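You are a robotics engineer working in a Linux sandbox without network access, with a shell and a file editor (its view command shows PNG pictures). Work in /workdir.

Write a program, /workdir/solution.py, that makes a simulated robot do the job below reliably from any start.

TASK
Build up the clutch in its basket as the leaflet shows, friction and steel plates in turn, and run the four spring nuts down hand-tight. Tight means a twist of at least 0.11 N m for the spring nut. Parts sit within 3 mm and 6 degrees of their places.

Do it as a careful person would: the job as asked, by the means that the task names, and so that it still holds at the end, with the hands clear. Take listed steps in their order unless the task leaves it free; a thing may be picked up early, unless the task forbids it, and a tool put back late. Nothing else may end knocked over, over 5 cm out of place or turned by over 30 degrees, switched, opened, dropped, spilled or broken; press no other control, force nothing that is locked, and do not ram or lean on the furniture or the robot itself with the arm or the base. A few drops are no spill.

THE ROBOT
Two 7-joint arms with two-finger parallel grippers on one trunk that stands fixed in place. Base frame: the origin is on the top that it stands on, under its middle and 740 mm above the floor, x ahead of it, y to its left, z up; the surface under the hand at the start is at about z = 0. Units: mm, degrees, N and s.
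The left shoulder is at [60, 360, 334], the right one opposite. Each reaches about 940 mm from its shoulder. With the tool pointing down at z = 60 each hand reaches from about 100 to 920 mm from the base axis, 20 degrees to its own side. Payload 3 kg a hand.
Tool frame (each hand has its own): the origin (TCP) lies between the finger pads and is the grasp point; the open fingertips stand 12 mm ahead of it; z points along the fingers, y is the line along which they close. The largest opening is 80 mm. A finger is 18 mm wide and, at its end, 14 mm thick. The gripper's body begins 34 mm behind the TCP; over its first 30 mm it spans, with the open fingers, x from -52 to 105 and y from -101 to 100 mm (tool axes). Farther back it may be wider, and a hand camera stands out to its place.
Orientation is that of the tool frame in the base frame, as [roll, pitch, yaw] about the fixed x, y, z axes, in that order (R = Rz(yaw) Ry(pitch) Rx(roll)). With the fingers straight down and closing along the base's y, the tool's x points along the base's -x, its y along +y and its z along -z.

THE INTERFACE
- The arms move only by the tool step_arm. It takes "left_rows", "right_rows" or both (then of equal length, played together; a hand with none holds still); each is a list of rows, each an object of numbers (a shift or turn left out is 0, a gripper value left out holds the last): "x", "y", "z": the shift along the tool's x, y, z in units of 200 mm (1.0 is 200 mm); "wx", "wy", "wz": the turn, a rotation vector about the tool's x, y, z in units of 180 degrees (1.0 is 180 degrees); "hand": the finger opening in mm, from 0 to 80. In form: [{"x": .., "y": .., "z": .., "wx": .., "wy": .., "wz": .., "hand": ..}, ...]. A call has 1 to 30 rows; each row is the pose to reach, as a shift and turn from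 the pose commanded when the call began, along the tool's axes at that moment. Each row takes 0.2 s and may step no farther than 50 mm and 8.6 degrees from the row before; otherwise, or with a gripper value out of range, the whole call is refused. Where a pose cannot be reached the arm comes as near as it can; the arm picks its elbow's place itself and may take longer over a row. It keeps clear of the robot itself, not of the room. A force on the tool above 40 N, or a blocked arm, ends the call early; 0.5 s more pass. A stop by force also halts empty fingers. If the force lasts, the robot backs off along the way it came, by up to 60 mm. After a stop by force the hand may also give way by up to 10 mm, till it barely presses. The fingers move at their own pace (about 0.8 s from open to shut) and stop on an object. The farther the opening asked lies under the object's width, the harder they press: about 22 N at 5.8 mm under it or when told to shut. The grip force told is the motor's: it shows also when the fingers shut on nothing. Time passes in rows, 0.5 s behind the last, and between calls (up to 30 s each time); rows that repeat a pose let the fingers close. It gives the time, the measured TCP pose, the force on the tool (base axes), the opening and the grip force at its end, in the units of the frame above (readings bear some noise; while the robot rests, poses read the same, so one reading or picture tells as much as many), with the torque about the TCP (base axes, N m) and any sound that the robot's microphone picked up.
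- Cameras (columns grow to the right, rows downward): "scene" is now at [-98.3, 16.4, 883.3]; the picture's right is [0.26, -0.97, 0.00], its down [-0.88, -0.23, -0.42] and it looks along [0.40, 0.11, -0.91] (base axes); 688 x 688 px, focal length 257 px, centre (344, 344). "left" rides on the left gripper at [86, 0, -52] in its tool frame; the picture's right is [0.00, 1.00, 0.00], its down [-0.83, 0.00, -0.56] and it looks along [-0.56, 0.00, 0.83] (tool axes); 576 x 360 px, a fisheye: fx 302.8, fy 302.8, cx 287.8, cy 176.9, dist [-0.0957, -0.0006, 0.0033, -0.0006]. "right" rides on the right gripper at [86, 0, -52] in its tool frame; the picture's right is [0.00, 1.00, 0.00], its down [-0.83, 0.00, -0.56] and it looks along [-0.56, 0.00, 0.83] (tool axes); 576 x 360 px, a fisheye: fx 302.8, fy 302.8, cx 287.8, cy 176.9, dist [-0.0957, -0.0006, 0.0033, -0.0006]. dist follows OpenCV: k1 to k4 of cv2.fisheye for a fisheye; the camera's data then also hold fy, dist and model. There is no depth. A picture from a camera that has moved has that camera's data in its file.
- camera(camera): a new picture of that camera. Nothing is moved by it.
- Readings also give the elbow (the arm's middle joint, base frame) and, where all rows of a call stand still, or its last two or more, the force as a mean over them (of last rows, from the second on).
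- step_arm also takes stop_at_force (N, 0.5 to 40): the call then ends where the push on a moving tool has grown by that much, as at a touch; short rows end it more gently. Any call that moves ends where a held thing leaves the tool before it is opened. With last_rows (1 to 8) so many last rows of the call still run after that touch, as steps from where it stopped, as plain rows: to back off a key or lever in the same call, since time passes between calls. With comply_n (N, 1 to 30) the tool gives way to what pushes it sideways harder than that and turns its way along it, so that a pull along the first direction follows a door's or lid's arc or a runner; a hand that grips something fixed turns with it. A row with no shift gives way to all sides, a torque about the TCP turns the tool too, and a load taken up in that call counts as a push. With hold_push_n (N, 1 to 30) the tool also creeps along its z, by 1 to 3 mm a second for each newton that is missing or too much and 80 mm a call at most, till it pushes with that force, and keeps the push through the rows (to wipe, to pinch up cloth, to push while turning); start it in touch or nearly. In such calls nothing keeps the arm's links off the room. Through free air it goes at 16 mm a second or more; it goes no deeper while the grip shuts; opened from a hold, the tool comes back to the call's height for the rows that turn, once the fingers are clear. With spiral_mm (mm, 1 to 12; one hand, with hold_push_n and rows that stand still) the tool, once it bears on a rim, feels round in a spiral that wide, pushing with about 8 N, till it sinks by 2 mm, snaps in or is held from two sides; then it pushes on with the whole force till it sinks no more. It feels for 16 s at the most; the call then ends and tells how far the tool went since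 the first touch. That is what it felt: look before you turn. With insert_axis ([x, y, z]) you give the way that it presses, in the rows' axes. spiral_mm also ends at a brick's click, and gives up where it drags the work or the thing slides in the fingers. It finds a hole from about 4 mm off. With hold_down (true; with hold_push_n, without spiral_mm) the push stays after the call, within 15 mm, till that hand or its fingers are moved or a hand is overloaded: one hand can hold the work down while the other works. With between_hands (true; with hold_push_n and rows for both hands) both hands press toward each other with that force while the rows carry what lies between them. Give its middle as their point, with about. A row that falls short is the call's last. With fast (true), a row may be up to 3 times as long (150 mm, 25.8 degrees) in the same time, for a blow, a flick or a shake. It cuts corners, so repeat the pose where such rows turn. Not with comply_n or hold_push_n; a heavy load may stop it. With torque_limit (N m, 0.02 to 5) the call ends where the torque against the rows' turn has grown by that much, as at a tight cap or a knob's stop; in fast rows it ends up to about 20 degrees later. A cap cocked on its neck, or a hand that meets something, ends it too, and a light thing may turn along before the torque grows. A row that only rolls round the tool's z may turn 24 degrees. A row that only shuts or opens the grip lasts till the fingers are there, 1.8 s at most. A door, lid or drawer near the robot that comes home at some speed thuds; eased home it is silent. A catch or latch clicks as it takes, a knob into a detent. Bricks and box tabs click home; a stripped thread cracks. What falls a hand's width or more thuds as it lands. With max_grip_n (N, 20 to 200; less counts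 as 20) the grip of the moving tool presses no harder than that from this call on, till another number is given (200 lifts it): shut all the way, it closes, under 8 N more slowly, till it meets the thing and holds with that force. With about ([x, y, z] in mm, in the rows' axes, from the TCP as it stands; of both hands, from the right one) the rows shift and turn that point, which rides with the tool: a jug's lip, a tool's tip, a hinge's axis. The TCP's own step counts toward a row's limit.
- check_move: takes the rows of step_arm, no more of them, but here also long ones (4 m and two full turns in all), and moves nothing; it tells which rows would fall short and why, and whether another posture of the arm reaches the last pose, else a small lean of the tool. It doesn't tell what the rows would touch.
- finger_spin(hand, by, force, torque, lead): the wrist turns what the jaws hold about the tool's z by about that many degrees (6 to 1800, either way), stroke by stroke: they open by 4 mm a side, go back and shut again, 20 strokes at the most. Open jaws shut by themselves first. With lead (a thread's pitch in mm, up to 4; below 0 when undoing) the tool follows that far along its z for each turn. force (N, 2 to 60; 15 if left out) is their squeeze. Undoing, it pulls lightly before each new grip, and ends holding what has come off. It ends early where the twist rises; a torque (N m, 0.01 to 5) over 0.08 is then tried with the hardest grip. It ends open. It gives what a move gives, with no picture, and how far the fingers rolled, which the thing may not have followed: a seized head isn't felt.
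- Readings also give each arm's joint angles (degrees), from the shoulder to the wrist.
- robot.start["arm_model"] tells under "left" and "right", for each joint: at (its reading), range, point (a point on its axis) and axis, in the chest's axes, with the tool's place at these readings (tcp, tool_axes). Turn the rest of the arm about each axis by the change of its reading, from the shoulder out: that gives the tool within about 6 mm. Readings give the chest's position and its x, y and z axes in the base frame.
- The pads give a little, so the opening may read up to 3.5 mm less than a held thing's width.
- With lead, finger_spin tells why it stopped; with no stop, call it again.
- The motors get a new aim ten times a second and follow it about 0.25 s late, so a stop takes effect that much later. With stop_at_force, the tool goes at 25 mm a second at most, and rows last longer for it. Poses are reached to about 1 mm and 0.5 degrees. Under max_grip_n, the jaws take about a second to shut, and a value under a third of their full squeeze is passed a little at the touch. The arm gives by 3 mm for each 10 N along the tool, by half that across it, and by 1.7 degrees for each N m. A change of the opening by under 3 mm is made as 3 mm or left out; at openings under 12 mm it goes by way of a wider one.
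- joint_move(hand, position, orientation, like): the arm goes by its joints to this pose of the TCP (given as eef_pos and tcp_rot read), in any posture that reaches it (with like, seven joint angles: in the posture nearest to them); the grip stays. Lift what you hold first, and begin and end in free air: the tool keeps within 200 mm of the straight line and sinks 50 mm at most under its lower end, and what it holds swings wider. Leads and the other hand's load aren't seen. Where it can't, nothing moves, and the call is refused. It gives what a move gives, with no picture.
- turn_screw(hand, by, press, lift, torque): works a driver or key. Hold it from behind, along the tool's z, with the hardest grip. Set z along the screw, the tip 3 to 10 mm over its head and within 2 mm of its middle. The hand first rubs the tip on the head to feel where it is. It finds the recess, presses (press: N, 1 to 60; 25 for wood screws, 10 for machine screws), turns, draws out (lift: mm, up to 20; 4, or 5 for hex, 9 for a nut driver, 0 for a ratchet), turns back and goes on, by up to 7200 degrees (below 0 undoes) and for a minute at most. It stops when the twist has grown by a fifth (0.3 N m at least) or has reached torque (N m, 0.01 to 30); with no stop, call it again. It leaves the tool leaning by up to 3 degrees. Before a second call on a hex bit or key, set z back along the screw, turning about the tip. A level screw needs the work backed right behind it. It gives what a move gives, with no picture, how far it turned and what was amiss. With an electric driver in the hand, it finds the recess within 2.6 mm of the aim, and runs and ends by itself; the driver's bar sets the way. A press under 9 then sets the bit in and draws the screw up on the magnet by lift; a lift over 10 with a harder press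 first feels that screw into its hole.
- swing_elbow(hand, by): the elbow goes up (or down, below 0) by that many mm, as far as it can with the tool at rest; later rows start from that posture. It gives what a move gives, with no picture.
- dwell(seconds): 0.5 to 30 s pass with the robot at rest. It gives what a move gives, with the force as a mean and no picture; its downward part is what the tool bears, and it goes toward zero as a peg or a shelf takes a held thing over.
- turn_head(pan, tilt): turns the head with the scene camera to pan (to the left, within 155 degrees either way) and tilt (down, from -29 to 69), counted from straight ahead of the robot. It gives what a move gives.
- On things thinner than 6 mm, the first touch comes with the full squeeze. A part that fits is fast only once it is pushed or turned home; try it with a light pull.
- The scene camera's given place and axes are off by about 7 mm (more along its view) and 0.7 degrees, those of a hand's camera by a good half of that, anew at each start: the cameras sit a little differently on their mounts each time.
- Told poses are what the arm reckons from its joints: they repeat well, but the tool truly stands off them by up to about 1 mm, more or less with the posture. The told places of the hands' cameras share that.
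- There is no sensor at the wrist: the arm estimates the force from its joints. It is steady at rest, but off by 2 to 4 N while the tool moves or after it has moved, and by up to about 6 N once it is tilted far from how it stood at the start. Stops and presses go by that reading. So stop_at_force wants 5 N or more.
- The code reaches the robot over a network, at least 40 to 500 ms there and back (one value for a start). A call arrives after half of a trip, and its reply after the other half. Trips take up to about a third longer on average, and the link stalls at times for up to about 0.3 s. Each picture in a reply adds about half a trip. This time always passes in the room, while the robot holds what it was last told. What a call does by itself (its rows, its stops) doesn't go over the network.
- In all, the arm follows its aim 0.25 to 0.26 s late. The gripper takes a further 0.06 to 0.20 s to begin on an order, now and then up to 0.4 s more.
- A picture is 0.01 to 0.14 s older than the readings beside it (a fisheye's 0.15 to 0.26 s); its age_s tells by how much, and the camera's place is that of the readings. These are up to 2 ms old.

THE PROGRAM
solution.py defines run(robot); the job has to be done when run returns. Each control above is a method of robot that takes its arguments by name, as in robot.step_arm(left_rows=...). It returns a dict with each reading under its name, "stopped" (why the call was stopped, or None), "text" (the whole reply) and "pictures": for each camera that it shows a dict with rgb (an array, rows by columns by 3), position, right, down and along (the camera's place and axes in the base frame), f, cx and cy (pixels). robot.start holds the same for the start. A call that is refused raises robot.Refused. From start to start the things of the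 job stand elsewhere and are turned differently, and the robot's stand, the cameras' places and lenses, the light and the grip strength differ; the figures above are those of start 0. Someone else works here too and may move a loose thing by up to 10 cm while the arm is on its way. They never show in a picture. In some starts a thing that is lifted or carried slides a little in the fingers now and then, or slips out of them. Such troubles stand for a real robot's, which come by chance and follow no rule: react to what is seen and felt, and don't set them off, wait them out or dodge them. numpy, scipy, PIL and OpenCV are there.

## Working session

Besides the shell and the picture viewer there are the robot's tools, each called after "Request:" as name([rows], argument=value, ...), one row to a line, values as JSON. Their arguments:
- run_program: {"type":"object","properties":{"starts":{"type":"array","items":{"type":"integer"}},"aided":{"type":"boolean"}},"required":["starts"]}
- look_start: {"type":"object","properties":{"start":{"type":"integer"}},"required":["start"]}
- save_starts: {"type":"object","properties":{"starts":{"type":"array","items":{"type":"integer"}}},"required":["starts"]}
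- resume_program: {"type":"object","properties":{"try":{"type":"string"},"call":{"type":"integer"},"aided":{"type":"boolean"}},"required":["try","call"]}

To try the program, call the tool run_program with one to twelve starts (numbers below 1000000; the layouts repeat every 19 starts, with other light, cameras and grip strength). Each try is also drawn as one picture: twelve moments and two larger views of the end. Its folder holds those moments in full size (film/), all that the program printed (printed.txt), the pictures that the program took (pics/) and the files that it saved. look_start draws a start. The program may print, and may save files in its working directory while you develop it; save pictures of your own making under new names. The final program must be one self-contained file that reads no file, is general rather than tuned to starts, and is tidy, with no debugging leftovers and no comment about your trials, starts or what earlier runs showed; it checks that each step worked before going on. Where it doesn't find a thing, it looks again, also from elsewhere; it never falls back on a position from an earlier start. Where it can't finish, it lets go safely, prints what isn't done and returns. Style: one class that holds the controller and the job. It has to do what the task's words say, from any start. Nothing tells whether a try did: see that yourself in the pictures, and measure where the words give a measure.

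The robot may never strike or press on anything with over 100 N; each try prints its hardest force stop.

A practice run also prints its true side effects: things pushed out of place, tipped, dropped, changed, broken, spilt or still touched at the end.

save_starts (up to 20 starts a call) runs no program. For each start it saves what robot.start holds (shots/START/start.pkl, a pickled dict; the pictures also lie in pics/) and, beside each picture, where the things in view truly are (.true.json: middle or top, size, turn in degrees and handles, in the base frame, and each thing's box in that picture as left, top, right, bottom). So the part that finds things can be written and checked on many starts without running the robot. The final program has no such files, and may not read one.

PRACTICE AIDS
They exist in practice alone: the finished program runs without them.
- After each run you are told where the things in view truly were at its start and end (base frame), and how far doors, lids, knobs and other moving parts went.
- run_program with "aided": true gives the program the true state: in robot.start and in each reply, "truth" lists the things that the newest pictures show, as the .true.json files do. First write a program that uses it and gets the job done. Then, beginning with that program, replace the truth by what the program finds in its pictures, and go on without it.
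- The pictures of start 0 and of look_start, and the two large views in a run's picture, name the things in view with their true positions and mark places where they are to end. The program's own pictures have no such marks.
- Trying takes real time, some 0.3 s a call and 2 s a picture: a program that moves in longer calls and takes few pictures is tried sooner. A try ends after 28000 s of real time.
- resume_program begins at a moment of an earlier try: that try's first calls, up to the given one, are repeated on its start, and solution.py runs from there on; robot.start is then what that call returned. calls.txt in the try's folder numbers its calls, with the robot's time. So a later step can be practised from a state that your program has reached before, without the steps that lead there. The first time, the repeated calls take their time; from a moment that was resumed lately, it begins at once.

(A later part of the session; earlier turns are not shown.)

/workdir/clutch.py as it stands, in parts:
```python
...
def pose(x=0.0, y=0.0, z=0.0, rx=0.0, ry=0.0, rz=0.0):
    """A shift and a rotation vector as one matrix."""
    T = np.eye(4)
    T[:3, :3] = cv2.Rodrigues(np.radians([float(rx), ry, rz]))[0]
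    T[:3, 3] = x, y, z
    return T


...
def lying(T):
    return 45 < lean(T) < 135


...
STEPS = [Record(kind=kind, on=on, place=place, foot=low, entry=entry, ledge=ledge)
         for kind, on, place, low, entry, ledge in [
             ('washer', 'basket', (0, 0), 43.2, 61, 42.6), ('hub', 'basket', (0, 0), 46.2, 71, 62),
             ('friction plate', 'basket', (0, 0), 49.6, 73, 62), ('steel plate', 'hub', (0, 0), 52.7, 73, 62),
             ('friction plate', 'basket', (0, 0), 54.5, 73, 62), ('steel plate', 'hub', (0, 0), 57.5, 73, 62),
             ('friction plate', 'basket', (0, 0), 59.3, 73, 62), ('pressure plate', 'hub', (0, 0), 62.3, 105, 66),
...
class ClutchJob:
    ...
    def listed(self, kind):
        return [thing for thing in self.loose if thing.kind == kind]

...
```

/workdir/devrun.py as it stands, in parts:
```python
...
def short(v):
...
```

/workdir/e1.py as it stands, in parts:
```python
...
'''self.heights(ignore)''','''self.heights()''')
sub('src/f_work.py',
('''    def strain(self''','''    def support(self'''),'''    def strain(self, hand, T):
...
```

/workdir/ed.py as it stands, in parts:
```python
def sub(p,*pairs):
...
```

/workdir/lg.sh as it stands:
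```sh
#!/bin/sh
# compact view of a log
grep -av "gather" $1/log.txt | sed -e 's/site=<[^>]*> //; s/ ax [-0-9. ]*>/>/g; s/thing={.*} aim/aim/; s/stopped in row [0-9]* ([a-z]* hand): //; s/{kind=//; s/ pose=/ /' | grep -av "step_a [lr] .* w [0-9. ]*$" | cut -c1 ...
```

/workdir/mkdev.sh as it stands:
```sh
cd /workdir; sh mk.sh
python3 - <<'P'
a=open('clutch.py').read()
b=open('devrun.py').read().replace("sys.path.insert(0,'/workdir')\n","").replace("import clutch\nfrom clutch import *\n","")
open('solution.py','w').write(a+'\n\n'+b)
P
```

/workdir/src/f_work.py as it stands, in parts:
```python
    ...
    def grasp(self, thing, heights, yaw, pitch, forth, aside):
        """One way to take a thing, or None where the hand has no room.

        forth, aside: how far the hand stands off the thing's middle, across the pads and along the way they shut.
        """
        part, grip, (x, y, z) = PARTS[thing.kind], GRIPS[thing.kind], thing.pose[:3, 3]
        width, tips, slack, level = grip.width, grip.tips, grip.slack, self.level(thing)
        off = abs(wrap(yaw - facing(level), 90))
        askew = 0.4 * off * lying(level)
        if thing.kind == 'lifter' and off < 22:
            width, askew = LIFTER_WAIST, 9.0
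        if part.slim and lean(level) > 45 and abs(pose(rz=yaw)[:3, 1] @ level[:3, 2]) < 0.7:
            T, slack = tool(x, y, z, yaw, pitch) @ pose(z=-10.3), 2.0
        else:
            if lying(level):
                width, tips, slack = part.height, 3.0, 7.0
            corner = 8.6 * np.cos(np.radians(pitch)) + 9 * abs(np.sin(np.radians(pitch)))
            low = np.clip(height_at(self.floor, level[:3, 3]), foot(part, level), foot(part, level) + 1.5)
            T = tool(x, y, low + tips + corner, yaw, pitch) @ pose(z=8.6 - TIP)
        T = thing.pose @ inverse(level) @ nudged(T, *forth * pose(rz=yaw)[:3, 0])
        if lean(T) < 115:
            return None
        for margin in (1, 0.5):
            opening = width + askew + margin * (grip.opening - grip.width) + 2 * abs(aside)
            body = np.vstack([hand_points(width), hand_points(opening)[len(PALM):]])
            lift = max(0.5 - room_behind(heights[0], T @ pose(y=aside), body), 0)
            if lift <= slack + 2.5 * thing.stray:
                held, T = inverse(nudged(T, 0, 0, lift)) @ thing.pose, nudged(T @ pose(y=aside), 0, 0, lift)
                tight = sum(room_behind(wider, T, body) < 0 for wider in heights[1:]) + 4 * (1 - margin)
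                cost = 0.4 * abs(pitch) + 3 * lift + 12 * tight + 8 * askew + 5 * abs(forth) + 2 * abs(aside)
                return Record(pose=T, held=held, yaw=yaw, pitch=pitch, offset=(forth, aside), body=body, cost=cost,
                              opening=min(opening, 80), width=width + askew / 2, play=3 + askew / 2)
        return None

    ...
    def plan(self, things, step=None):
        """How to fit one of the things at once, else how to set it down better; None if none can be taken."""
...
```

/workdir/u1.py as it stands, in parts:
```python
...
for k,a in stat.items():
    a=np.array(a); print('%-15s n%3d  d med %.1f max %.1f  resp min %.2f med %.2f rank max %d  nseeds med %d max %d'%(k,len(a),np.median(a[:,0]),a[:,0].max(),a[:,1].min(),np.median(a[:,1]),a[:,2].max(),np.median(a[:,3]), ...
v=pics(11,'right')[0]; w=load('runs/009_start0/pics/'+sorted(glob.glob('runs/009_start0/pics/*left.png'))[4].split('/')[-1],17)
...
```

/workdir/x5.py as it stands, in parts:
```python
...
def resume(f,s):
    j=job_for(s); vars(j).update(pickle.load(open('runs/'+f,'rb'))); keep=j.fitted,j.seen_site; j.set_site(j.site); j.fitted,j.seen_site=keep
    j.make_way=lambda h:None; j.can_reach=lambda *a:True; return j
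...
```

```bash
cd /workdir; sh lg.sh runs/047_start101 260 | grep -av "^END" | head -70
```

```text
   plan  -> {pose=<261.3 -5.5 24.6 yaw 135.0 tilt 28.0> held=<3.76 -0.00 10.48 yaw 41.5 lean 28.0> pitch=-28 offset=[0, 0] cost=28.86 width=70.00 hand=right aim=stand goal=<427.82 -125.77 55.16 yaw 75.0 lean 104.0>}
   lower right -> -0.12
   pick  -> True
   lower right -> 0.54
   new view326 lifter <430.7 -117.0 13.2 yaw 29.8 tilt 0.1> share=0.67 stray=False range=202.45}
   gone view326 lifter <425.58 -135.20 59.95 yaw 88.3 lean 75.9> range=0 stray=False}
      truth lifter [431.0, -117.0, 14.0] 120.0 180
FAKE DONE 326
== step 13 lifter call 326 t 626 cpu 2
   plan  -> None
   park right [ 63.  51. -17.  91. -19. 108. -26.]
   #329 t634 joint_ r [449.5, -449.8, 349.9] F [0.7, 1.6, 0.1] M [-0.08, -0.07, 0.12] w 80.0 0.0   
   plan  -> {pose=<431.1 -115.4 24.6 yaw -105.2 tilt 28.0> held=<3.94 -0.00 10.81 yaw -138.5 lean 27.9> pitch=-28 offset=[0, 0] cost=38.18 width=70.00 hand=left aim=stand goal=<436.48 66.48 55.16 yaw -105.0 lean 104.0>}
   seen view333 lifter <430.3 -116.8 13.6 yaw 29.7 tilt 0.2> share=0.56 stray=False range=141.62}
      truth lifter [431.0, -117.0, 14.0] 120.0 180
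   lower left -> -0.52
   measure_hold  -> <3.71 0.17 10.12 yaw -138.7 lean 28.0>
   pick  -> True
   lower left -> -0.16
   new view343 lifter <434.82 59.69 13.32 yaw 29.7 lean 0.1> share=0.61 stray=False range=204.68}
   gone view343 lifter <440.00 77.20 55.61 yaw 88.1 lean 76.2> range=0 stray=False}
      truth lifter [435.0, 59.0, 14.0] -150.0 0
== step 13 lifter call 343 t 660 cpu 3
   plan  -> None
   park left [ 79.  48. -22. 101. -33.  94. -33.]
   #345 t669 joint_ l [401.1, 598.6, 400.2] F [-0.1, 1.1, 1.2] M [-0.08, -0.12, -0.01] w 79.6 0.0   
   plan  -> {pose=<434.8 59.7 21.8 yaw 119.7 tilt 0.0> held=<0.0 -0.0 8.5 yaw 90.0 tilt 0.1> pitch=0 offset=[0, 0] cost=73.11 width=37.50 hand=right aim=fit goal=<282.2 130.4 103.3 yaw 89.8 tilt 0.1>}
   seen view348 lifter <435.52 59.99 13.83 yaw 29.7 lean 0.3> share=0.45 stray=False range=145.57}
      truth lifter [435.0, 59.0, 14.0] -150.0 0
   lower right -> 0.58
   measure_hold  -> <-0.3 -0.5 8.4 yaw 90.2 tilt 0.3>
   pick  -> True
   has_slid  -> False
   sight view356 moved [-0.2  0.4 -0.3 -0.1  0.1  0.1] <282.48 130.11 113.17 yaw -0.6 lean 0.2> [0.41] site 282.5 130.8 0.2 0.1 hub -0.1 0.0 -0.0
      truth lifter [282.0, 129.0, 113.0] 180.0 0
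   lower right -> 2.57
   insert right -> True
   sight view361 moved [0.7 0.1 0.2 0.2 0.4 0.1] <283.11 130.86 95.01 yaw 0.2 lean 0.4> [0.39] site 282.2 130.5 0.1 0.1 hub -0.0 -0.1 -0.1
      truth lifter [283.0, 130.0, 95.0] -180.0 0
   sits  -> True
== step 14 nut call 361 t 694 cpu 4
Traceback (most recent call last):
  File "/workdir/devrun.py", line 88, in run
    try: (hook or Dev.run)(j)
         ~~~~~~~~~~~~~~~~~^^^
  File "/workdir/probe11.py", line 13, in hook
    j.build()
    ~~~~~~~^^
  File "/workdir/clutch.py", line 1514, in build
    self.work_on(steps[0])
    ~~~~~~~~~~~~^^^^^^^^^^
  File "/workdir/devrun.py", line 53, in work_on
    if len(s.fitted)>s.stop_after: raise KeyError('dev stop')
                                   ^^^^^^^^^^^^^^^^^^^^^^^^^^
KeyError: 'dev stop'
```

View /workdir/runs/047_start101/film.png

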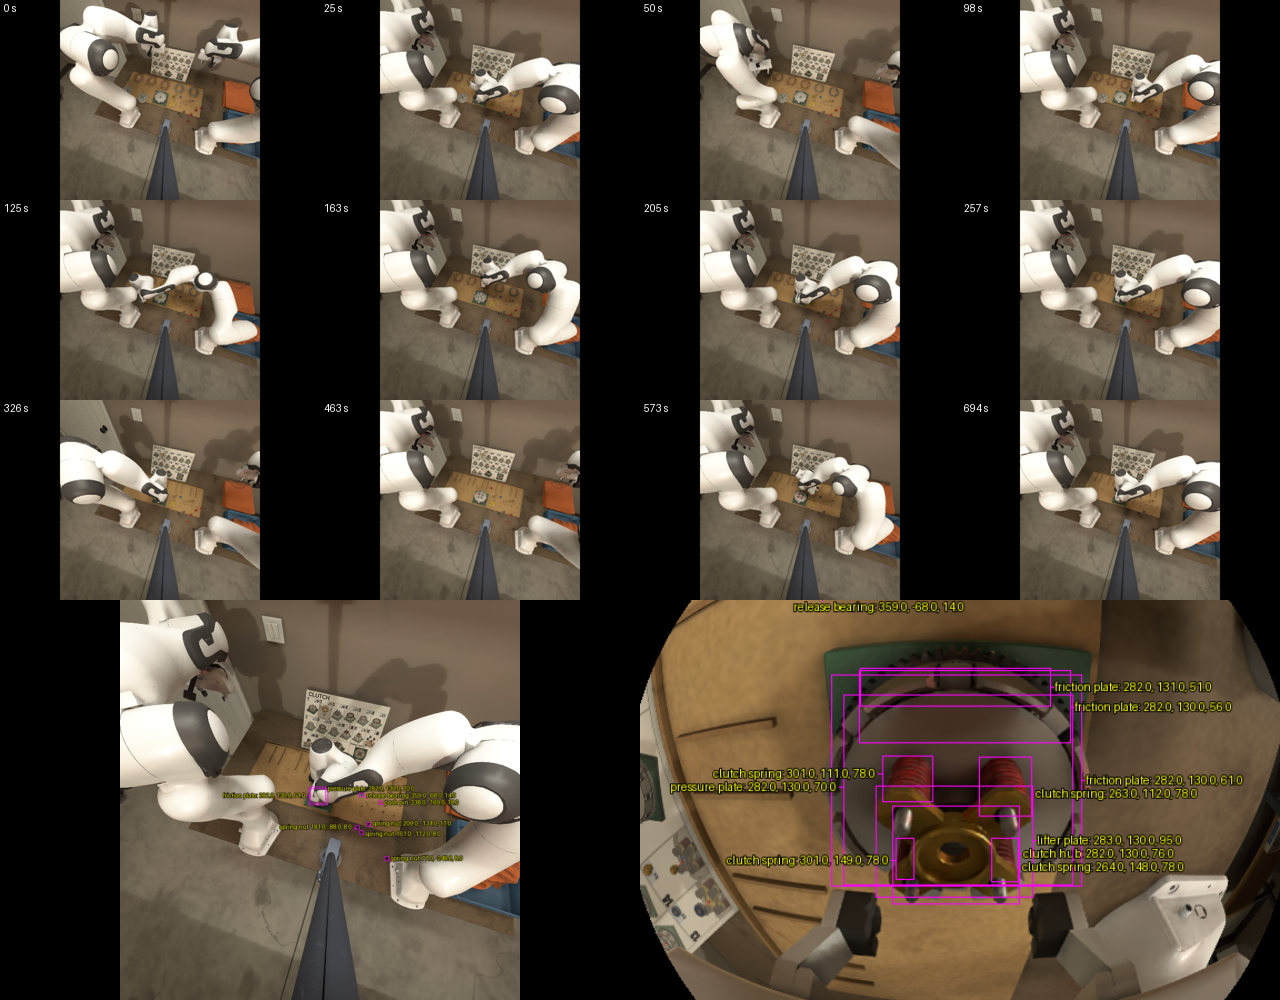

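```bash
cd /workdir; sh lg.sh runs/046_start116 220 | grep -av "^END" | sed -n 8,40p; echo; sh lg.sh runs/046_start117 220 | grep -av "^END" | sed -n '/FORCED hub/,$p' | head -50; ls runs/046_start116 runs/046_start117; grep -a "^END" runs/046_start117/log.txt | cut -c1-300
```

```text
   new view4 lifter <260.57 -3.64 13.54 yaw 89.8 lean 0.1> share=0.52 stray=False range=344.20}
   new view4 nut <258.32 -113.16 16.42 yaw -0.1 lean 0.1> share=0.81 stray=False range=282.03}
   new view4 spring <158.74 -176.14 11.98 yaw -0.0 lean 0.1> share=0.59 stray=False range=308.91}
   new view4 spring <128.23 -97.05 12.12 yaw 0.1 lean 0.2> share=0.59 stray=False range=349.02}
   new view4 spring <219.13 -97.85 20.96 yaw -0.0 lean 0.1> share=0.60 stray=False range=297.47}
   new view4 pin <313.85 -63.11 17.87 yaw 0.1 lean 0.1> share=0.44 stray=False range=296.73}
   new view4 nut <46.63 -130.23 7.44 yaw 0.1 lean 0.0> share=0.57 stray=False range=395.32}
   new view4 spring <279.77 -259.18 20.95 yaw 0.1 lean 0.4> share=0.60 stray=False range=248.00}
   new view4 nut <226.55 -306.90 7.45 yaw 0.3 lean 0.1> share=0.61 stray=False range=285.53}
   new view4 pin <339.00 1.58 16.98 yaw 96.5 lean 90.0> share=0.50 stray=False range=337.84}
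   new view4 nut <116.21 -216.60 7.47 yaw 0.2 lean 0.0> share=0.56 stray=False range=333.81}
   new view6 steel plate <457.94 -189.73 16.60 yaw 0.5 lean 0.3> share=0.59 stray=False range=408.97}
   new view6 bearing <354.82 -91.38 13.26 yaw -0.4 lean 0.1> share=0.41 stray=False range=321.22}
   new view8 steel plate <459.11 -29.58 16.55 yaw 44.2 lean 0.5> share=0.71 stray=False range=331.21}
   new view8 washer <339.70 5.58 17.13 yaw 0.4 lean 0.2> share=0.59 stray=False range=280.35}
   gone view8 pin <339.00 1.58 16.98 yaw 96.5 lean 90.0> share=0.50 stray=False range=337.84}
   new view23 hub <308.28 287.72 37.47 yaw 26.5 lean 0.5> share=0.51 stray=False range=337.52}
   new view23 pressure plate <257.36 446.13 17.12 yaw 84.8 lean 0.3> share=0.77 stray=False range=287.30}
   new view23 friction plate <459.13 291.00 17.53 yaw 0.3 lean 0.2> share=0.51 stray=False range=371.86}
   new view23 friction plate <458.86 132.16 17.42 yaw 45.1 lean 0.1> share=0.58 stray=False range=484.44}
   new view27 friction plate <459.48 450.51 17.65 yaw 44.8 lean 0.2> share=0.38 stray=False range=301.03}
== step 1 washer call 35 t 76 cpu 13
   plan  -> None
   park left [  29.  -12.   19.  166.    9.   26. -166.]
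   #38 t97 joint_ l [401.0, 598.8, 400.1] F [1.4, 1.7, -1.0] M [-0.27, 0.15, -0.05] w 80.2 0.1   
   plan  -> {pose=<339.7 5.6 28.5 yaw 75.4 tilt 0.0> held=<0.0 0.0 11.4 yaw 75.0 tilt 0.2> pitch=0 offset=[0, 0] cost=11.91 width=38.00 hand=right aim=fit goal=<282.5 130.3 56.1 yaw 89.8 tilt 0.2>}
   seen view41 washer <339.76 4.06 17.51 yaw 0.6 lean 0.3> share=0.44 stray=False range=138.16}
      truth washer [340.0, 5.0, 18.0] -90.0 0
   lower right -> 0.40
   measure_hold  -> <-0.2 0.2 11.6 yaw 74.9 tilt 0.1>
   pick  -> True
FORCED washer d=44
   insert right -> False

FORCED hub d=72
   insert right -> False
DROP hub d=0 103 [([275.0, 283.0, 42.0], -175.0, 121)]
DROP hub d=0 105 [([275.0, 283.0, 42.0], -175.0, 121)]
DROP hub d=0 107 [([275.0, 283.0, 42.0], -175.0, 121)]
DROP hub d=0 109 [([275.0, 283.0, 42.0], -175.0, 121)]
SEEK hub 0.16 <278.18 237.76 70.93 yaw 11.0 lean 58.4> [([275.0, 283.0, 42.0], -175.0, 121)] WRONG
   find_stray hub -> False
   sight view111 moved [ 0.6 -0.5 -0.6 -1.4 -1.5  0.4] <282.19 130.86 74.86 yaw 0.7 lean 2.1> [0.10] site 281.5 131.5 0.2 0.3
      truth hub [275.0, 283.0, 42.0] -175.0 121
   sits  -> False
   perched  -> None
   sight view113 moved [ 0.6  1.3 -1.2  0.4  2.5 -4. ] <282.11 132.88 74.24 yaw -3.7 lean 2.6> [0.09] site 281.6 131.5 0.1 0.2
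      truth hub [275.0, 283.0, 42.0] -175.0 121
   sits  -> False
   perched  -> None
   sight view115 moved [-0.3 -1.7  2.9  0.5 -2.6 -1. ] <281.33 129.75 78.34 yaw -0.8 lean 2.6> [0.08] site 281.5 131.3 0.4 0.3
      truth hub [275.0, 283.0, 42.0] -175.0 121
   sits  -> False
   perched  -> None
DROP hub d=0 117 [([275.0, 283.0, 42.0], -175.0, 121)]
DROP hub d=0 119 [([275.0, 283.0, 42.0], -175.0, 121)]
DROP hub d=0 121 [([275.0, 283.0, 42.0], -175.0, 121)]
DROP hub d=0 123 [([275.0, 283.0, 42.0], -175.0, 121)]
SEEK hub 0.15 <278.25 237.83 70.98 yaw 73.1 lean 58.6> [([275.0, 283.0, 42.0], -175.0, 121)] WRONG
   find_stray hub -> False
== step 2 hub call 123 t 279 cpu 80
DROP hub d=0 125 [([275.0, 283.0, 42.0], -175.0, 121)]
DROP hub d=0 127 [([275.0, 283.0, 42.0], -175.0, 121)]
DROP hub d=0 129 [([275.0, 283.0, 42.0], -175.0, 121)]
DROP hub d=0 131 [([275.0, 283.0, 42.0], -175.0, 121)]
SEEK hub 0.13 <278.26 237.87 71.07 yaw 45.0 lean 58.3> [([275.0, 283.0, 42.0], -175.0, 121)] WRONG
   find_stray hub -> False
   park right [ 29.  24.  23. 106. -10.  62.   7.]
   #137 t373 joint_ r [449.7, -449.6, 349.7] F [0.5, -0.2, 0.9] M [-0.04, 0.14, 0.05] w 77.7 0.1   
   park left [  1.   9.  44. 134.  -5.  85.   5.]
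   #141 t385 joint_ l [400.1, 598.5, 400.4] F [-1.8, -1.8, 0.6] M [0.21, -0.19, 0.01] w 80.1 0.0   
   park right [ 18.   2.  32. 152.  -1.  57.   1.]
   #157 t414 joint_ r [450.1, -450.2, 349.8] F [1.6, -0.1, -1.0] M [0.1, 0.1, -0.04] w 77.7 0.0   
   park left [ -3.  15.  38. 126.  27.  66.  44.]
   #163 t431 joint_ l [400.6, 598.8, 399.8] F [-0.7, -0.6, -0.9] M [0.02, -0.05, -0.01] w 80.1 0.0   
   park right [ -4.   4.  11. 137.  35.  67.  35.]
   #167 t439 joint_ r [449.5, -449.8, 349.9] F [-0.8, 1.0, 0.8] M [-0.04, -0.03, 0.0] w 77.7 0.0   
   park left [-12.  10.  24. 129.  -4.  72.   3.]
   #171 t448 joint_ l [401.3, 598.5, 400.2] F [-2.0, -2.7, 0.5] M [0.23, -0.11, -0.02] w 80.1 0.1   
   park right [ -2.   4.  12. 142.  -1.  54.   0.]
   #177 t458 joint_ r [450.1, -449.9, 349.8] F [-0.3, 1.0, 0.2] M [-0.13, 0.03, -0.05] w 77.7 0.1   
   park left [-35.   8.   5. 133.  -1.  89.   1.]
   #187 t478 joint_ l [400.8, 598.4, 399.7] F [-1.1, -0.3, 0.2] M [-0.01, -0.08, 0.04] w 80.1 0.0   
DROP hub d=0 189 [([275.0, 283.0, 42.0], -175.0, 121)]
runs/046_start116:
calls.txt
film
film.png
job_113.pkl
job_134.pkl
job_35.pkl
job_58.pkl
job_71.pkl
job_92.pkl
log.txt
looks.pkl
pics
printed.txt
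solution.py

runs/046_start117:
calls.txt
film
film.png
job_123.pkl
job_35.pkl
job_58.pkl
job_72.pkl
job_89.pkl
log.txt
looks.pkl
pics
printed.txt
solution.py
END [('thrust washer', [282.0, 130.0, 45.0], -139.0, 0), ('clutch hub', [275.0, 283.0, 42.0], -175.0, 121), ('friction plate', [460.0, 450.0, 18.0], -90.0, 0), ('steel plate', [460.0, -30.0, 17.0], -90.0, 0), ('friction plate', [460.0, 290.0, 18.0], -90.0, 0), ('steel plate', [460.0, -190.0, 17.0], 
```

```bash
cd /workdir; sh lg.sh runs/046_start116 220 | grep -av "^END" | sed -n '/FORCED washer/,$p' | grep -av DROP | head -70
```

```text
FORCED washer d=44
   insert right -> False
SEEK washer 0.53 <299.45 103.49 44.03 yaw 1.0 lean 1.5> [([300.0, 103.0, 45.0], -80.0, 0)] RIGHT
   find_stray washer -> True
== step 1 washer call 58 t 133 cpu 19
   #59 check {'right hand would fall short': 'row 8, 9, 10 (row 8: joint 2, 7 at its end (1 is at the shoulder); short by 9.0 mm and 84.0 degrees; another posture of the arm reaches the last pose)'}
   park right [  14.   17.   52.  128.  -19.   43. -147.]
   #62 t150 joint_ r [449.7, -449.3, 349.7] F [-0.8, 0.2, 0.8] M [-0.06, -0.05, 0.04] w 80.2 0.1   
   plan  -> {pose=<294.9 111.1 57.4 yaw 121.0 tilt 19.5> held=<3.9 -0.0 15.5 yaw 121.3 tilt 18.0> pitch=18 offset=[7.50, 0] cost=64.29 width=38.00 hand=right aim=stand goal=<385.7 50.0 24.2 yaw -0.0 tilt 18.0>}
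   seen view65 washer <299.50 103.38 42.84 yaw 1.0 lean 0.3> range=0 stray=True share=0.62}
      truth washer [300.0, 103.0, 45.0] -80.0 0
   lower right -> 0.26
   pick  -> False
== step 1 washer call 71 t 165 cpu 21
SEEK washer 0.53 <299.46 102.49 44.07 yaw 0.7 lean 0.3> [([300.0, 102.0, 45.0], -79.0, 0)] RIGHT
   find_stray washer -> True
   #80 check {'right hand would fall short': 'row 8, 9, 10 (row 8: joint 7 at its end (1 is at the shoulder); short by 7.0 mm and 79.0 degrees; another posture of the arm reaches the last pose)'}
   park right [  13.   17.   52.  129.  -20.   42. -146.]
   #83 t201 joint_ r [449.9, -450.2, 349.9] F [-1.2, -1.1, 0.4] M [0.16, 0.0, 0.06] w 79.4 0.1   
   plan  -> {pose=<295.6 109.0 57.1 yaw 120.7 tilt 0.3> held=<7.5 0.0 13.1 yaw 120.0 tilt 0.0> pitch=0 offset=[7.50, 0] cost=74.12 width=38.00 hand=right aim=stand goal=<384.7 50.0 23.6 yaw -0.0 tilt 0.0>}
   seen view86 washer <299.49 102.46 43.31 yaw 0.7 lean 0.8> range=0 stray=True share=0.68}
      truth washer [300.0, 102.0, 45.0] -79.0 0
   lower right -> 0.60
   pick  -> False
== step 1 washer call 92 t 216 cpu 27
SEEK washer 0.55 <299.58 102.30 43.91 yaw -0.0 lean 1.2> [([300.0, 102.0, 45.0], -79.0, 0)] RIGHT
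   find_stray washer -> True
   #101 check {'right hand would fall short': 'row 7, 8, 9 (row 7: joint 2, 7 at its end (1 is at the shoulder); short by 14.0 mm and 94.0 degrees; another posture of the arm reaches the last pose)'}
   park right [  23.   14.   43.  129.  -15.   42. -149.]
   #104 t252 joint_ r [449.6, -450.1, 349.4] F [-0.6, -0.1, 0.6] M [0.05, 0.07, 0.03] w 79.8 0.0   
   plan  -> {pose=<294.8 110.2 60.0 yaw 120.0 tilt 30.1> held=<-0.07 0.09 18.51 yaw 123.7 lean 150.0> pitch=30 offset=[7.50, 0] cost=86.41 width=38.00 hand=right aim=stand goal=<386.4 49.9 26.6 yaw -0.0 tilt 30.0>}
   seen view107 washer <299.46 102.81 42.27 yaw -0.0 lean 1.3> range=0 stray=True share=0.71}
      truth washer [300.0, 102.0, 45.0] -79.0 0
   lower right -> -0.25
   pick  -> False
== step 1 washer call 113 t 268 cpu 34
SEEK washer 0.60 <309.30 105.85 43.41 yaw 0.8 lean 2.2> [([309.0, 106.0, 45.0], -83.0, 0)] RIGHT
   find_stray washer -> True
   #122 check {'right hand would fall short': 'row 8, 9, 10 (row 8: joint 2, 7 at its end (1 is at the shoulder); short by 9.0 mm and 87.0 degrees; another posture of the arm reaches the last pose)'}
   park right [  11.   18.   55.  128.  -22.   43. -144.]
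   #125 t304 joint_ r [450.3, -449.5, 349.4] F [0.5, -0.5, 1.2] M [0.0, 0.02, 0.15] w 79.8 0.0   
   plan  -> {pose=<305.6 109.8 58.2 yaw 135.8 tilt 19.9> held=<0.1 -0.1 15.8 yaw 136.4 tilt 18.0> pitch=18 offset=[4, 0] cost=103.52 width=38.00 hand=right aim=stand goal=<382.1 50.1 25.5 yaw -0.0 tilt 18.0>}
   seen view128 washer <309.12 105.78 42.72 yaw 0.8 lean 1.3> range=0 stray=True share=0.65}
      truth washer [309.0, 106.0, 45.0] -83.0 0
   lower right -> 0.99
   pick  -> False
== step 1 washer call 134 t 319 cpu 41
SEEK washer 0.59 <316.91 116.08 43.76 yaw 0.3 lean 1.4> [([317.0, 116.0, 45.0], -90.0, 0)] RIGHT
   find_stray washer -> True
   plan  -> None
   plan  -> None
   plan  -> None
   plan_clearing  -> None
GIVE UP washer no washer can be taken
Traceback (most recent call last):
  File "/workdir/probe9.py", line 43, in work2
    work(step)
    ~~~~^^^^^^
  File "/workdir/devrun.py", line 54, in work_on
    return super().work_on(step)
           ~~~~~~~~~~~~~~~^^^^^^
  File "/workdir/clutch.py", line 1482, in work_on
    raise RuntimeError(f'no {step.kind} can be taken')
RuntimeError: no washer can be taken

During handling of the above exception, another exception occurred:

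Traceback (most recent call last):
  File "/workdir/devrun.py", line 88, in run
    try: (hook or Dev.run)(j)
```

```bash
cd /workdir; grep -an "" runs/046_start116/log.txt | sed -n '/seen view65/,/== step 1 washer call 71/p' | cut -c1-260;  grep -a "" runs/046_start116/log.txt | sed -n '/seen view86/,/== step 1 washer call 92/p' | cut -c1-260; grep -a "" runs/046_start116/log.txt | sed -n '/seen view107/,/== step 1 washer call 113/p' | cut -c1-260; ls runs/046_start116/pics | tail -32 | head -20; cat vw.py | head -20
```

```text
55:   seen view65 {kind=washer pose=<299.50 103.38 42.84 yaw 1.0 lean 0.3 ax -0.00 0.00> range=0 stray=True share=0.62}
56:      truth washer [300.0, 103.0, 45.0] -80.0 0
57:   #67 t160 step_a r [294.8, 110.3, 57.4] F [-0.3, 1.3, 1.2] M [0.07, 0.09, 0.09] w 52.1 0.1   
58:   lower right -> 0.26
59:   #68 t162 step_a r [294.6, 111.3, 59.5] F [-1.4, 1.8, 7.1] M [0.04, 0.14, 0.02] w 0.0 33.2   
60:   #69 t163 step_a r [294.7, 111.2, 59.6] F [-0.6, 0.5, 1.9] M [0.09, 0.23, 0.02] w 51.7 0.1   
61:   pick  -> False
62:== step 1 washer call 71 t 165 cpu 21
   seen view86 {kind=washer pose=<299.49 102.46 43.31 yaw 0.7 lean 0.8 ax -0.00 -0.01> range=0 stray=True share=0.68}
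      truth washer [300.0, 102.0, 45.0] -79.0 0
   #88 t211 step_a r [295.7, 108.7, 58.1] F [0.3, 0.3, 0.6] M [0.03, 0.29, 0.19] w 51.7 0.0   
   lower right -> 0.60
   #89 t213 step_a r [295.6, 108.7, 58.0] F [0.5, 0.3, 0.7] M [0.02, 0.31, 0.18] w 0.0 31.2   
   #90 t214 step_a r [295.6, 108.7, 58.0] F [0.4, 0.2, 0.8] M [0.04, 0.31, 0.18] w 51.7 0.0   
   pick  -> False
== step 1 washer call 92 t 216 cpu 27
   seen view107 {kind=washer pose=<299.46 102.81 42.27 yaw -0.0 lean 1.3 ax -0.02 -0.01> range=0 stray=True share=0.71}
      truth washer [300.0, 102.0, 45.0] -79.0 0
   #109 t263 step_a r [295.7, 110.5, 58.4] F [-0.2, -0.9, 0.1] M [0.11, 0.27, 0.0] w 51.7 0.0   
   lower right -> -0.25
   #110 t264 step_a r [295.1, 111.3, 60.0] F [-0.7, 0.4, 5.8] M [0.15, 0.26, -0.03] w 0.0 33.3   
   #111 t266 step_a r [295.2, 111.2, 60.2] F [-0.1, 0.3, 1.4] M [0.17, 0.18, -0.05] w 52.1 0.0   
   pick  -> False
== step 1 washer call 113 t 268 cpu 34
120_right.json
120_right.png
123_right.json
123_right.png
125_right.json
125_right.png
127_right.json
127_right.png
136_right.json
136_right.png
142_right.json
142_right.png
144_right.json
144_right.png
147_right.json
147_right.png
149_right.json
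149_right.png
151_right.json
151_right.png
from refit import looks
from dw import *
def getview(l):
    v=load(l['file'],l['width'],l['mount']); v.eye=l['eye']; v.name='%d%s'%(l['n'],l['hand'][0]); return v
def crop(v,p,size=320,rad=32,items=()):
    c=project(v,carry(v.eye,p)); d=np.linalg.norm(carry(v.eye,p)); s=size/(2*rad*v.f/d)
    M=np.array([[-s,0,size/2+s*c[0]],[0,-s,size/2+s*c[1]]])
    im=cv2.warpAffine(v.rgb[:,:,::-1].astype(np.float32),M,(size,size),flags=cv2.INTER_CUBIC)
    im=np.clip(im/max(np.percentile(im,99),1)*255,0,255); im=np.ascontiguousarray((255*(im/255)**0.75).astype(np.uint8))
    for k,(part,T) in enumerate(items):
        for q in dots(v,part,T)@M[:,:2].T+M[:,2]: cv2.circle(im,tuple(np.rint(q*16).astype(int)),12,[(0,255,0),(255,255,0),(255,0,255)][k%3],-1,cv2.LINE_AA,4)
    cv2.putText(im,v.name+' d%d'%d,(4,14),0,0.45,(0,255,255),1); return im
def near(run,p,maxd=300,ns=None):
    out=[]
    for l in looks(run):
        q=carry(l['eye'],p)
        if (ns is None or l['n'] in ns) and np.linalg.norm(q)<maxd and q[2]>0.62*np.linalg.norm(q): out.append(getview(l))
    return out
```

```bash
cd /workdir; PYTHONPATH=/workdir python3 - <<'E'
from ed import sub
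sub('src/f_work.py', "if lift <= slack + 2.5 * thing.stray:", "if lift <= slack + 2.5 * (thing.stray and thing.kind != 'washer'):")
E
sh mk.sh; cat > f2.py <<'E'
from x5 import *
j=resume('046_start116/job_58.pkl',116); st=STEPS[0]
th=j.listed('washer')[0]
for r in (27,30,33,36,38):
  for a in (0,22,45):
    th.pose=j.site@pose(rz=a-90)@pose(r,0,44.3)
    p=j.plan([th],st); print(r,a,p and (p.hand,p.aim,p.pitch,round(p.yaw),p.offset,p.opening,short(p.pose),round(p.cost)))
E
python3 f2.py 2>&1 | sed 's/np.float64//g' | cut -c1-300
```

```text
27 0 ('right', 'stand', 18, 90, (0, 0), (52.0), '<282.4 104.4 57.1 yaw 89.8 tilt 18.0>', 24)
27 22 ('right', 'stand', 18, 112, (0, 0), (52.0), '<292.1 106.2 57.1 yaw 111.8 tilt 18.0>', 36)
27 45 ('right', 'stand', 18, 135, (0, 0), (52.0), '<300.8 111.9 57.1 yaw 134.8 tilt 18.0>', 25)
30 0 ('right', 'stand', 18, 90, (0, 0), (52.0), '<282.4 101.4 57.1 yaw 89.8 tilt 18.0>', 24)
30 22 ('right', 'stand', 18, 112, (4, 0), (52.0), '<291.8 107.1 57.1 yaw 111.8 tilt 18.0>', 56)
30 45 ('right', 'stand', 18, 135, (0, 0), (52.0), '<302.9 109.8 57.1 yaw 134.8 tilt 18.0>', 25)
33 0 ('right', 'stand', 18, 90, (0, 0), (52.0), '<282.4 98.4 57.1 yaw 89.8 tilt 18.0>', 36)
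33 22 ('right', 'stand', 18, 112, (7.5, 0), (52.0), '<291.6 107.6 57.1 yaw 111.8 tilt 18.0>', 74)
33 45 ('right', 'stand', 18, 135, (4, 0), (52.0), '<302.2 110.5 57.1 yaw 134.8 tilt 18.0>', 45)
36 0 ('right', 'stand', 0, 90, (4, 0), (52.0), '<282.4 98.3 55.0 yaw 89.8 tilt 0.0>', 49)
36 22 ('right', 'stand', 18, 112, (7.5, 0), (45.0), '<292.7 104.8 57.1 yaw 111.8 tilt 18.0>', 98)
36 45 ('right', 'stand', 18, 135, (4, 0), (52.0), '<304.3 108.3 57.1 yaw 134.8 tilt 18.0>', 57)
38 0 ('right', 'stand', 0, 90, (4, 0), (52.0), '<282.4 96.3 55.0 yaw 89.8 tilt 0.0>', 49)
38 22 ('right', 'stand', 18, 112, (7.5, 0), (45.0), '<293.4 103.0 57.1 yaw 111.8 tilt 18.0>', 98)
38 45 ('right', 'stand', 18, 135, (7.5, 0), (52.0), '<303.2 109.4 57.1 yaw 134.8 tilt 18.0>', 63)
```

```bash
cd /workdir; PYTHONPATH=/workdir python3 - <<'E'
from ed import sub
sub('src/f_work.py', """            if lift <= slack + 2.5 * (thing.stray and thing.kind != 'washer'):""", """            if lift <= slack + 2.5 * (thing.stray and not thin):""",
"""        askew = 0.4 * off * lying(level)
""","""        askew, thin = 0.4 * off * lying(level), thing.kind == 'washer'
""",
"""                cost = 0.4 * abs(pitch) + 3 * lift + 12 * tight + 8 * askew + 5 * abs(forth) + 2 * abs(aside)
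""","""                cost = ((0.4 + 2 * thin) * abs(pitch) + 3 * lift + 12 * tight + 8 * askew + 5 * abs(forth)
                        + 2 * abs(aside))
""")
E
sh mk.sh; python3 f2.py 2>&1 | sed 's/np.float64//g' | cut -c1-300; awk 'length>120{print FILENAME":"FNR}' src/*.py; cp -r src src_047; sh mkdev.sh; tail -5 solution.py; python3 -c "import solution"
```

```text
27 0 ('right', 'stand', 0, 105, (4, 0), (52.0), '<281.4 107.2 55.0 yaw 104.8 tilt 0.0>', 49)
27 22 ('right', 'stand', 0, 112, (4, 0), (52.0), '<291.0 108.9 55.0 yaw 111.8 tilt 0.0>', 49)
27 45 ('right', 'stand', 0, 135, (4, 0), (52.0), '<298.7 114.0 55.0 yaw 134.8 tilt 0.0>', 50)
30 0 ('right', 'stand', 0, 90, (-4, 0), (52.0), '<282.4 96.3 55.0 yaw 89.8 tilt 0.0>', 49)
30 22 ('right', 'stand', 0, 112, (7.5, 0), (52.0), '<290.8 109.4 55.0 yaw 111.8 tilt 0.0>', 67)
30 45 ('right', 'stand', 18, 135, (0, 0), (52.0), '<302.9 109.8 57.1 yaw 134.8 tilt 18.0>', 61)
33 0 ('right', 'stand', 0, 90, (4, 0), (52.0), '<282.4 101.3 55.0 yaw 89.8 tilt 0.0>', 49)
33 22 ('right', 'stand', 0, 112, (7.5, 0), (45.0), '<292.0 106.6 54.9 yaw 111.8 tilt 0.0>', 90)
33 45 ('right', 'stand', 0, 135, (4, 0), (45.0), '<302.9 109.7 54.9 yaw 134.8 tilt 0.0>', 62)
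36 0 ('right', 'stand', 0, 90, (4, 0), (52.0), '<282.4 98.3 55.0 yaw 89.8 tilt 0.0>', 49)
36 22 ('right', 'stand', 18, 112, (7.5, 0), (45.0), '<292.7 104.8 57.1 yaw 111.8 tilt 18.0>', 134)
36 45 ('right', 'stand', 0, 135, (4, 0), (45.0), '<305.0 107.6 54.9 yaw 134.8 tilt 0.0>', 62)
38 0 ('right', 'stand', 0, 90, (4, 0), (52.0), '<282.4 96.3 55.0 yaw 89.8 tilt 0.0>', 49)
38 22 ('right', 'stand', 18, 112, (7.5, 0), (45.0), '<293.4 103.0 57.1 yaw 111.8 tilt 18.0>', 134)
38 45 ('right', 'stand', 0, 135, (4, 0), (45.0), '<306.4 106.2 54.9 yaw 134.8 tilt 0.0>', 74)
    j.stop_after=stop_after
    try: (hook or Dev.run)(j)
    except Exception: log(traceback.format_exc()); print(traceback.format_exc()[-700:])
    if getattr(j.robot,'truth',None): log('END',[(t['name'],t['centre'],t['yaw'],t['tilt']) for t in j.robot.truth])
    print('fitted',len(j.fitted)-1,'calls',j.robot.n,'t %.0f cpu %.0f mem %d'%(j.robot.t,time.process_time(),resource.getrusage(0).ru_maxrss/1024))
```

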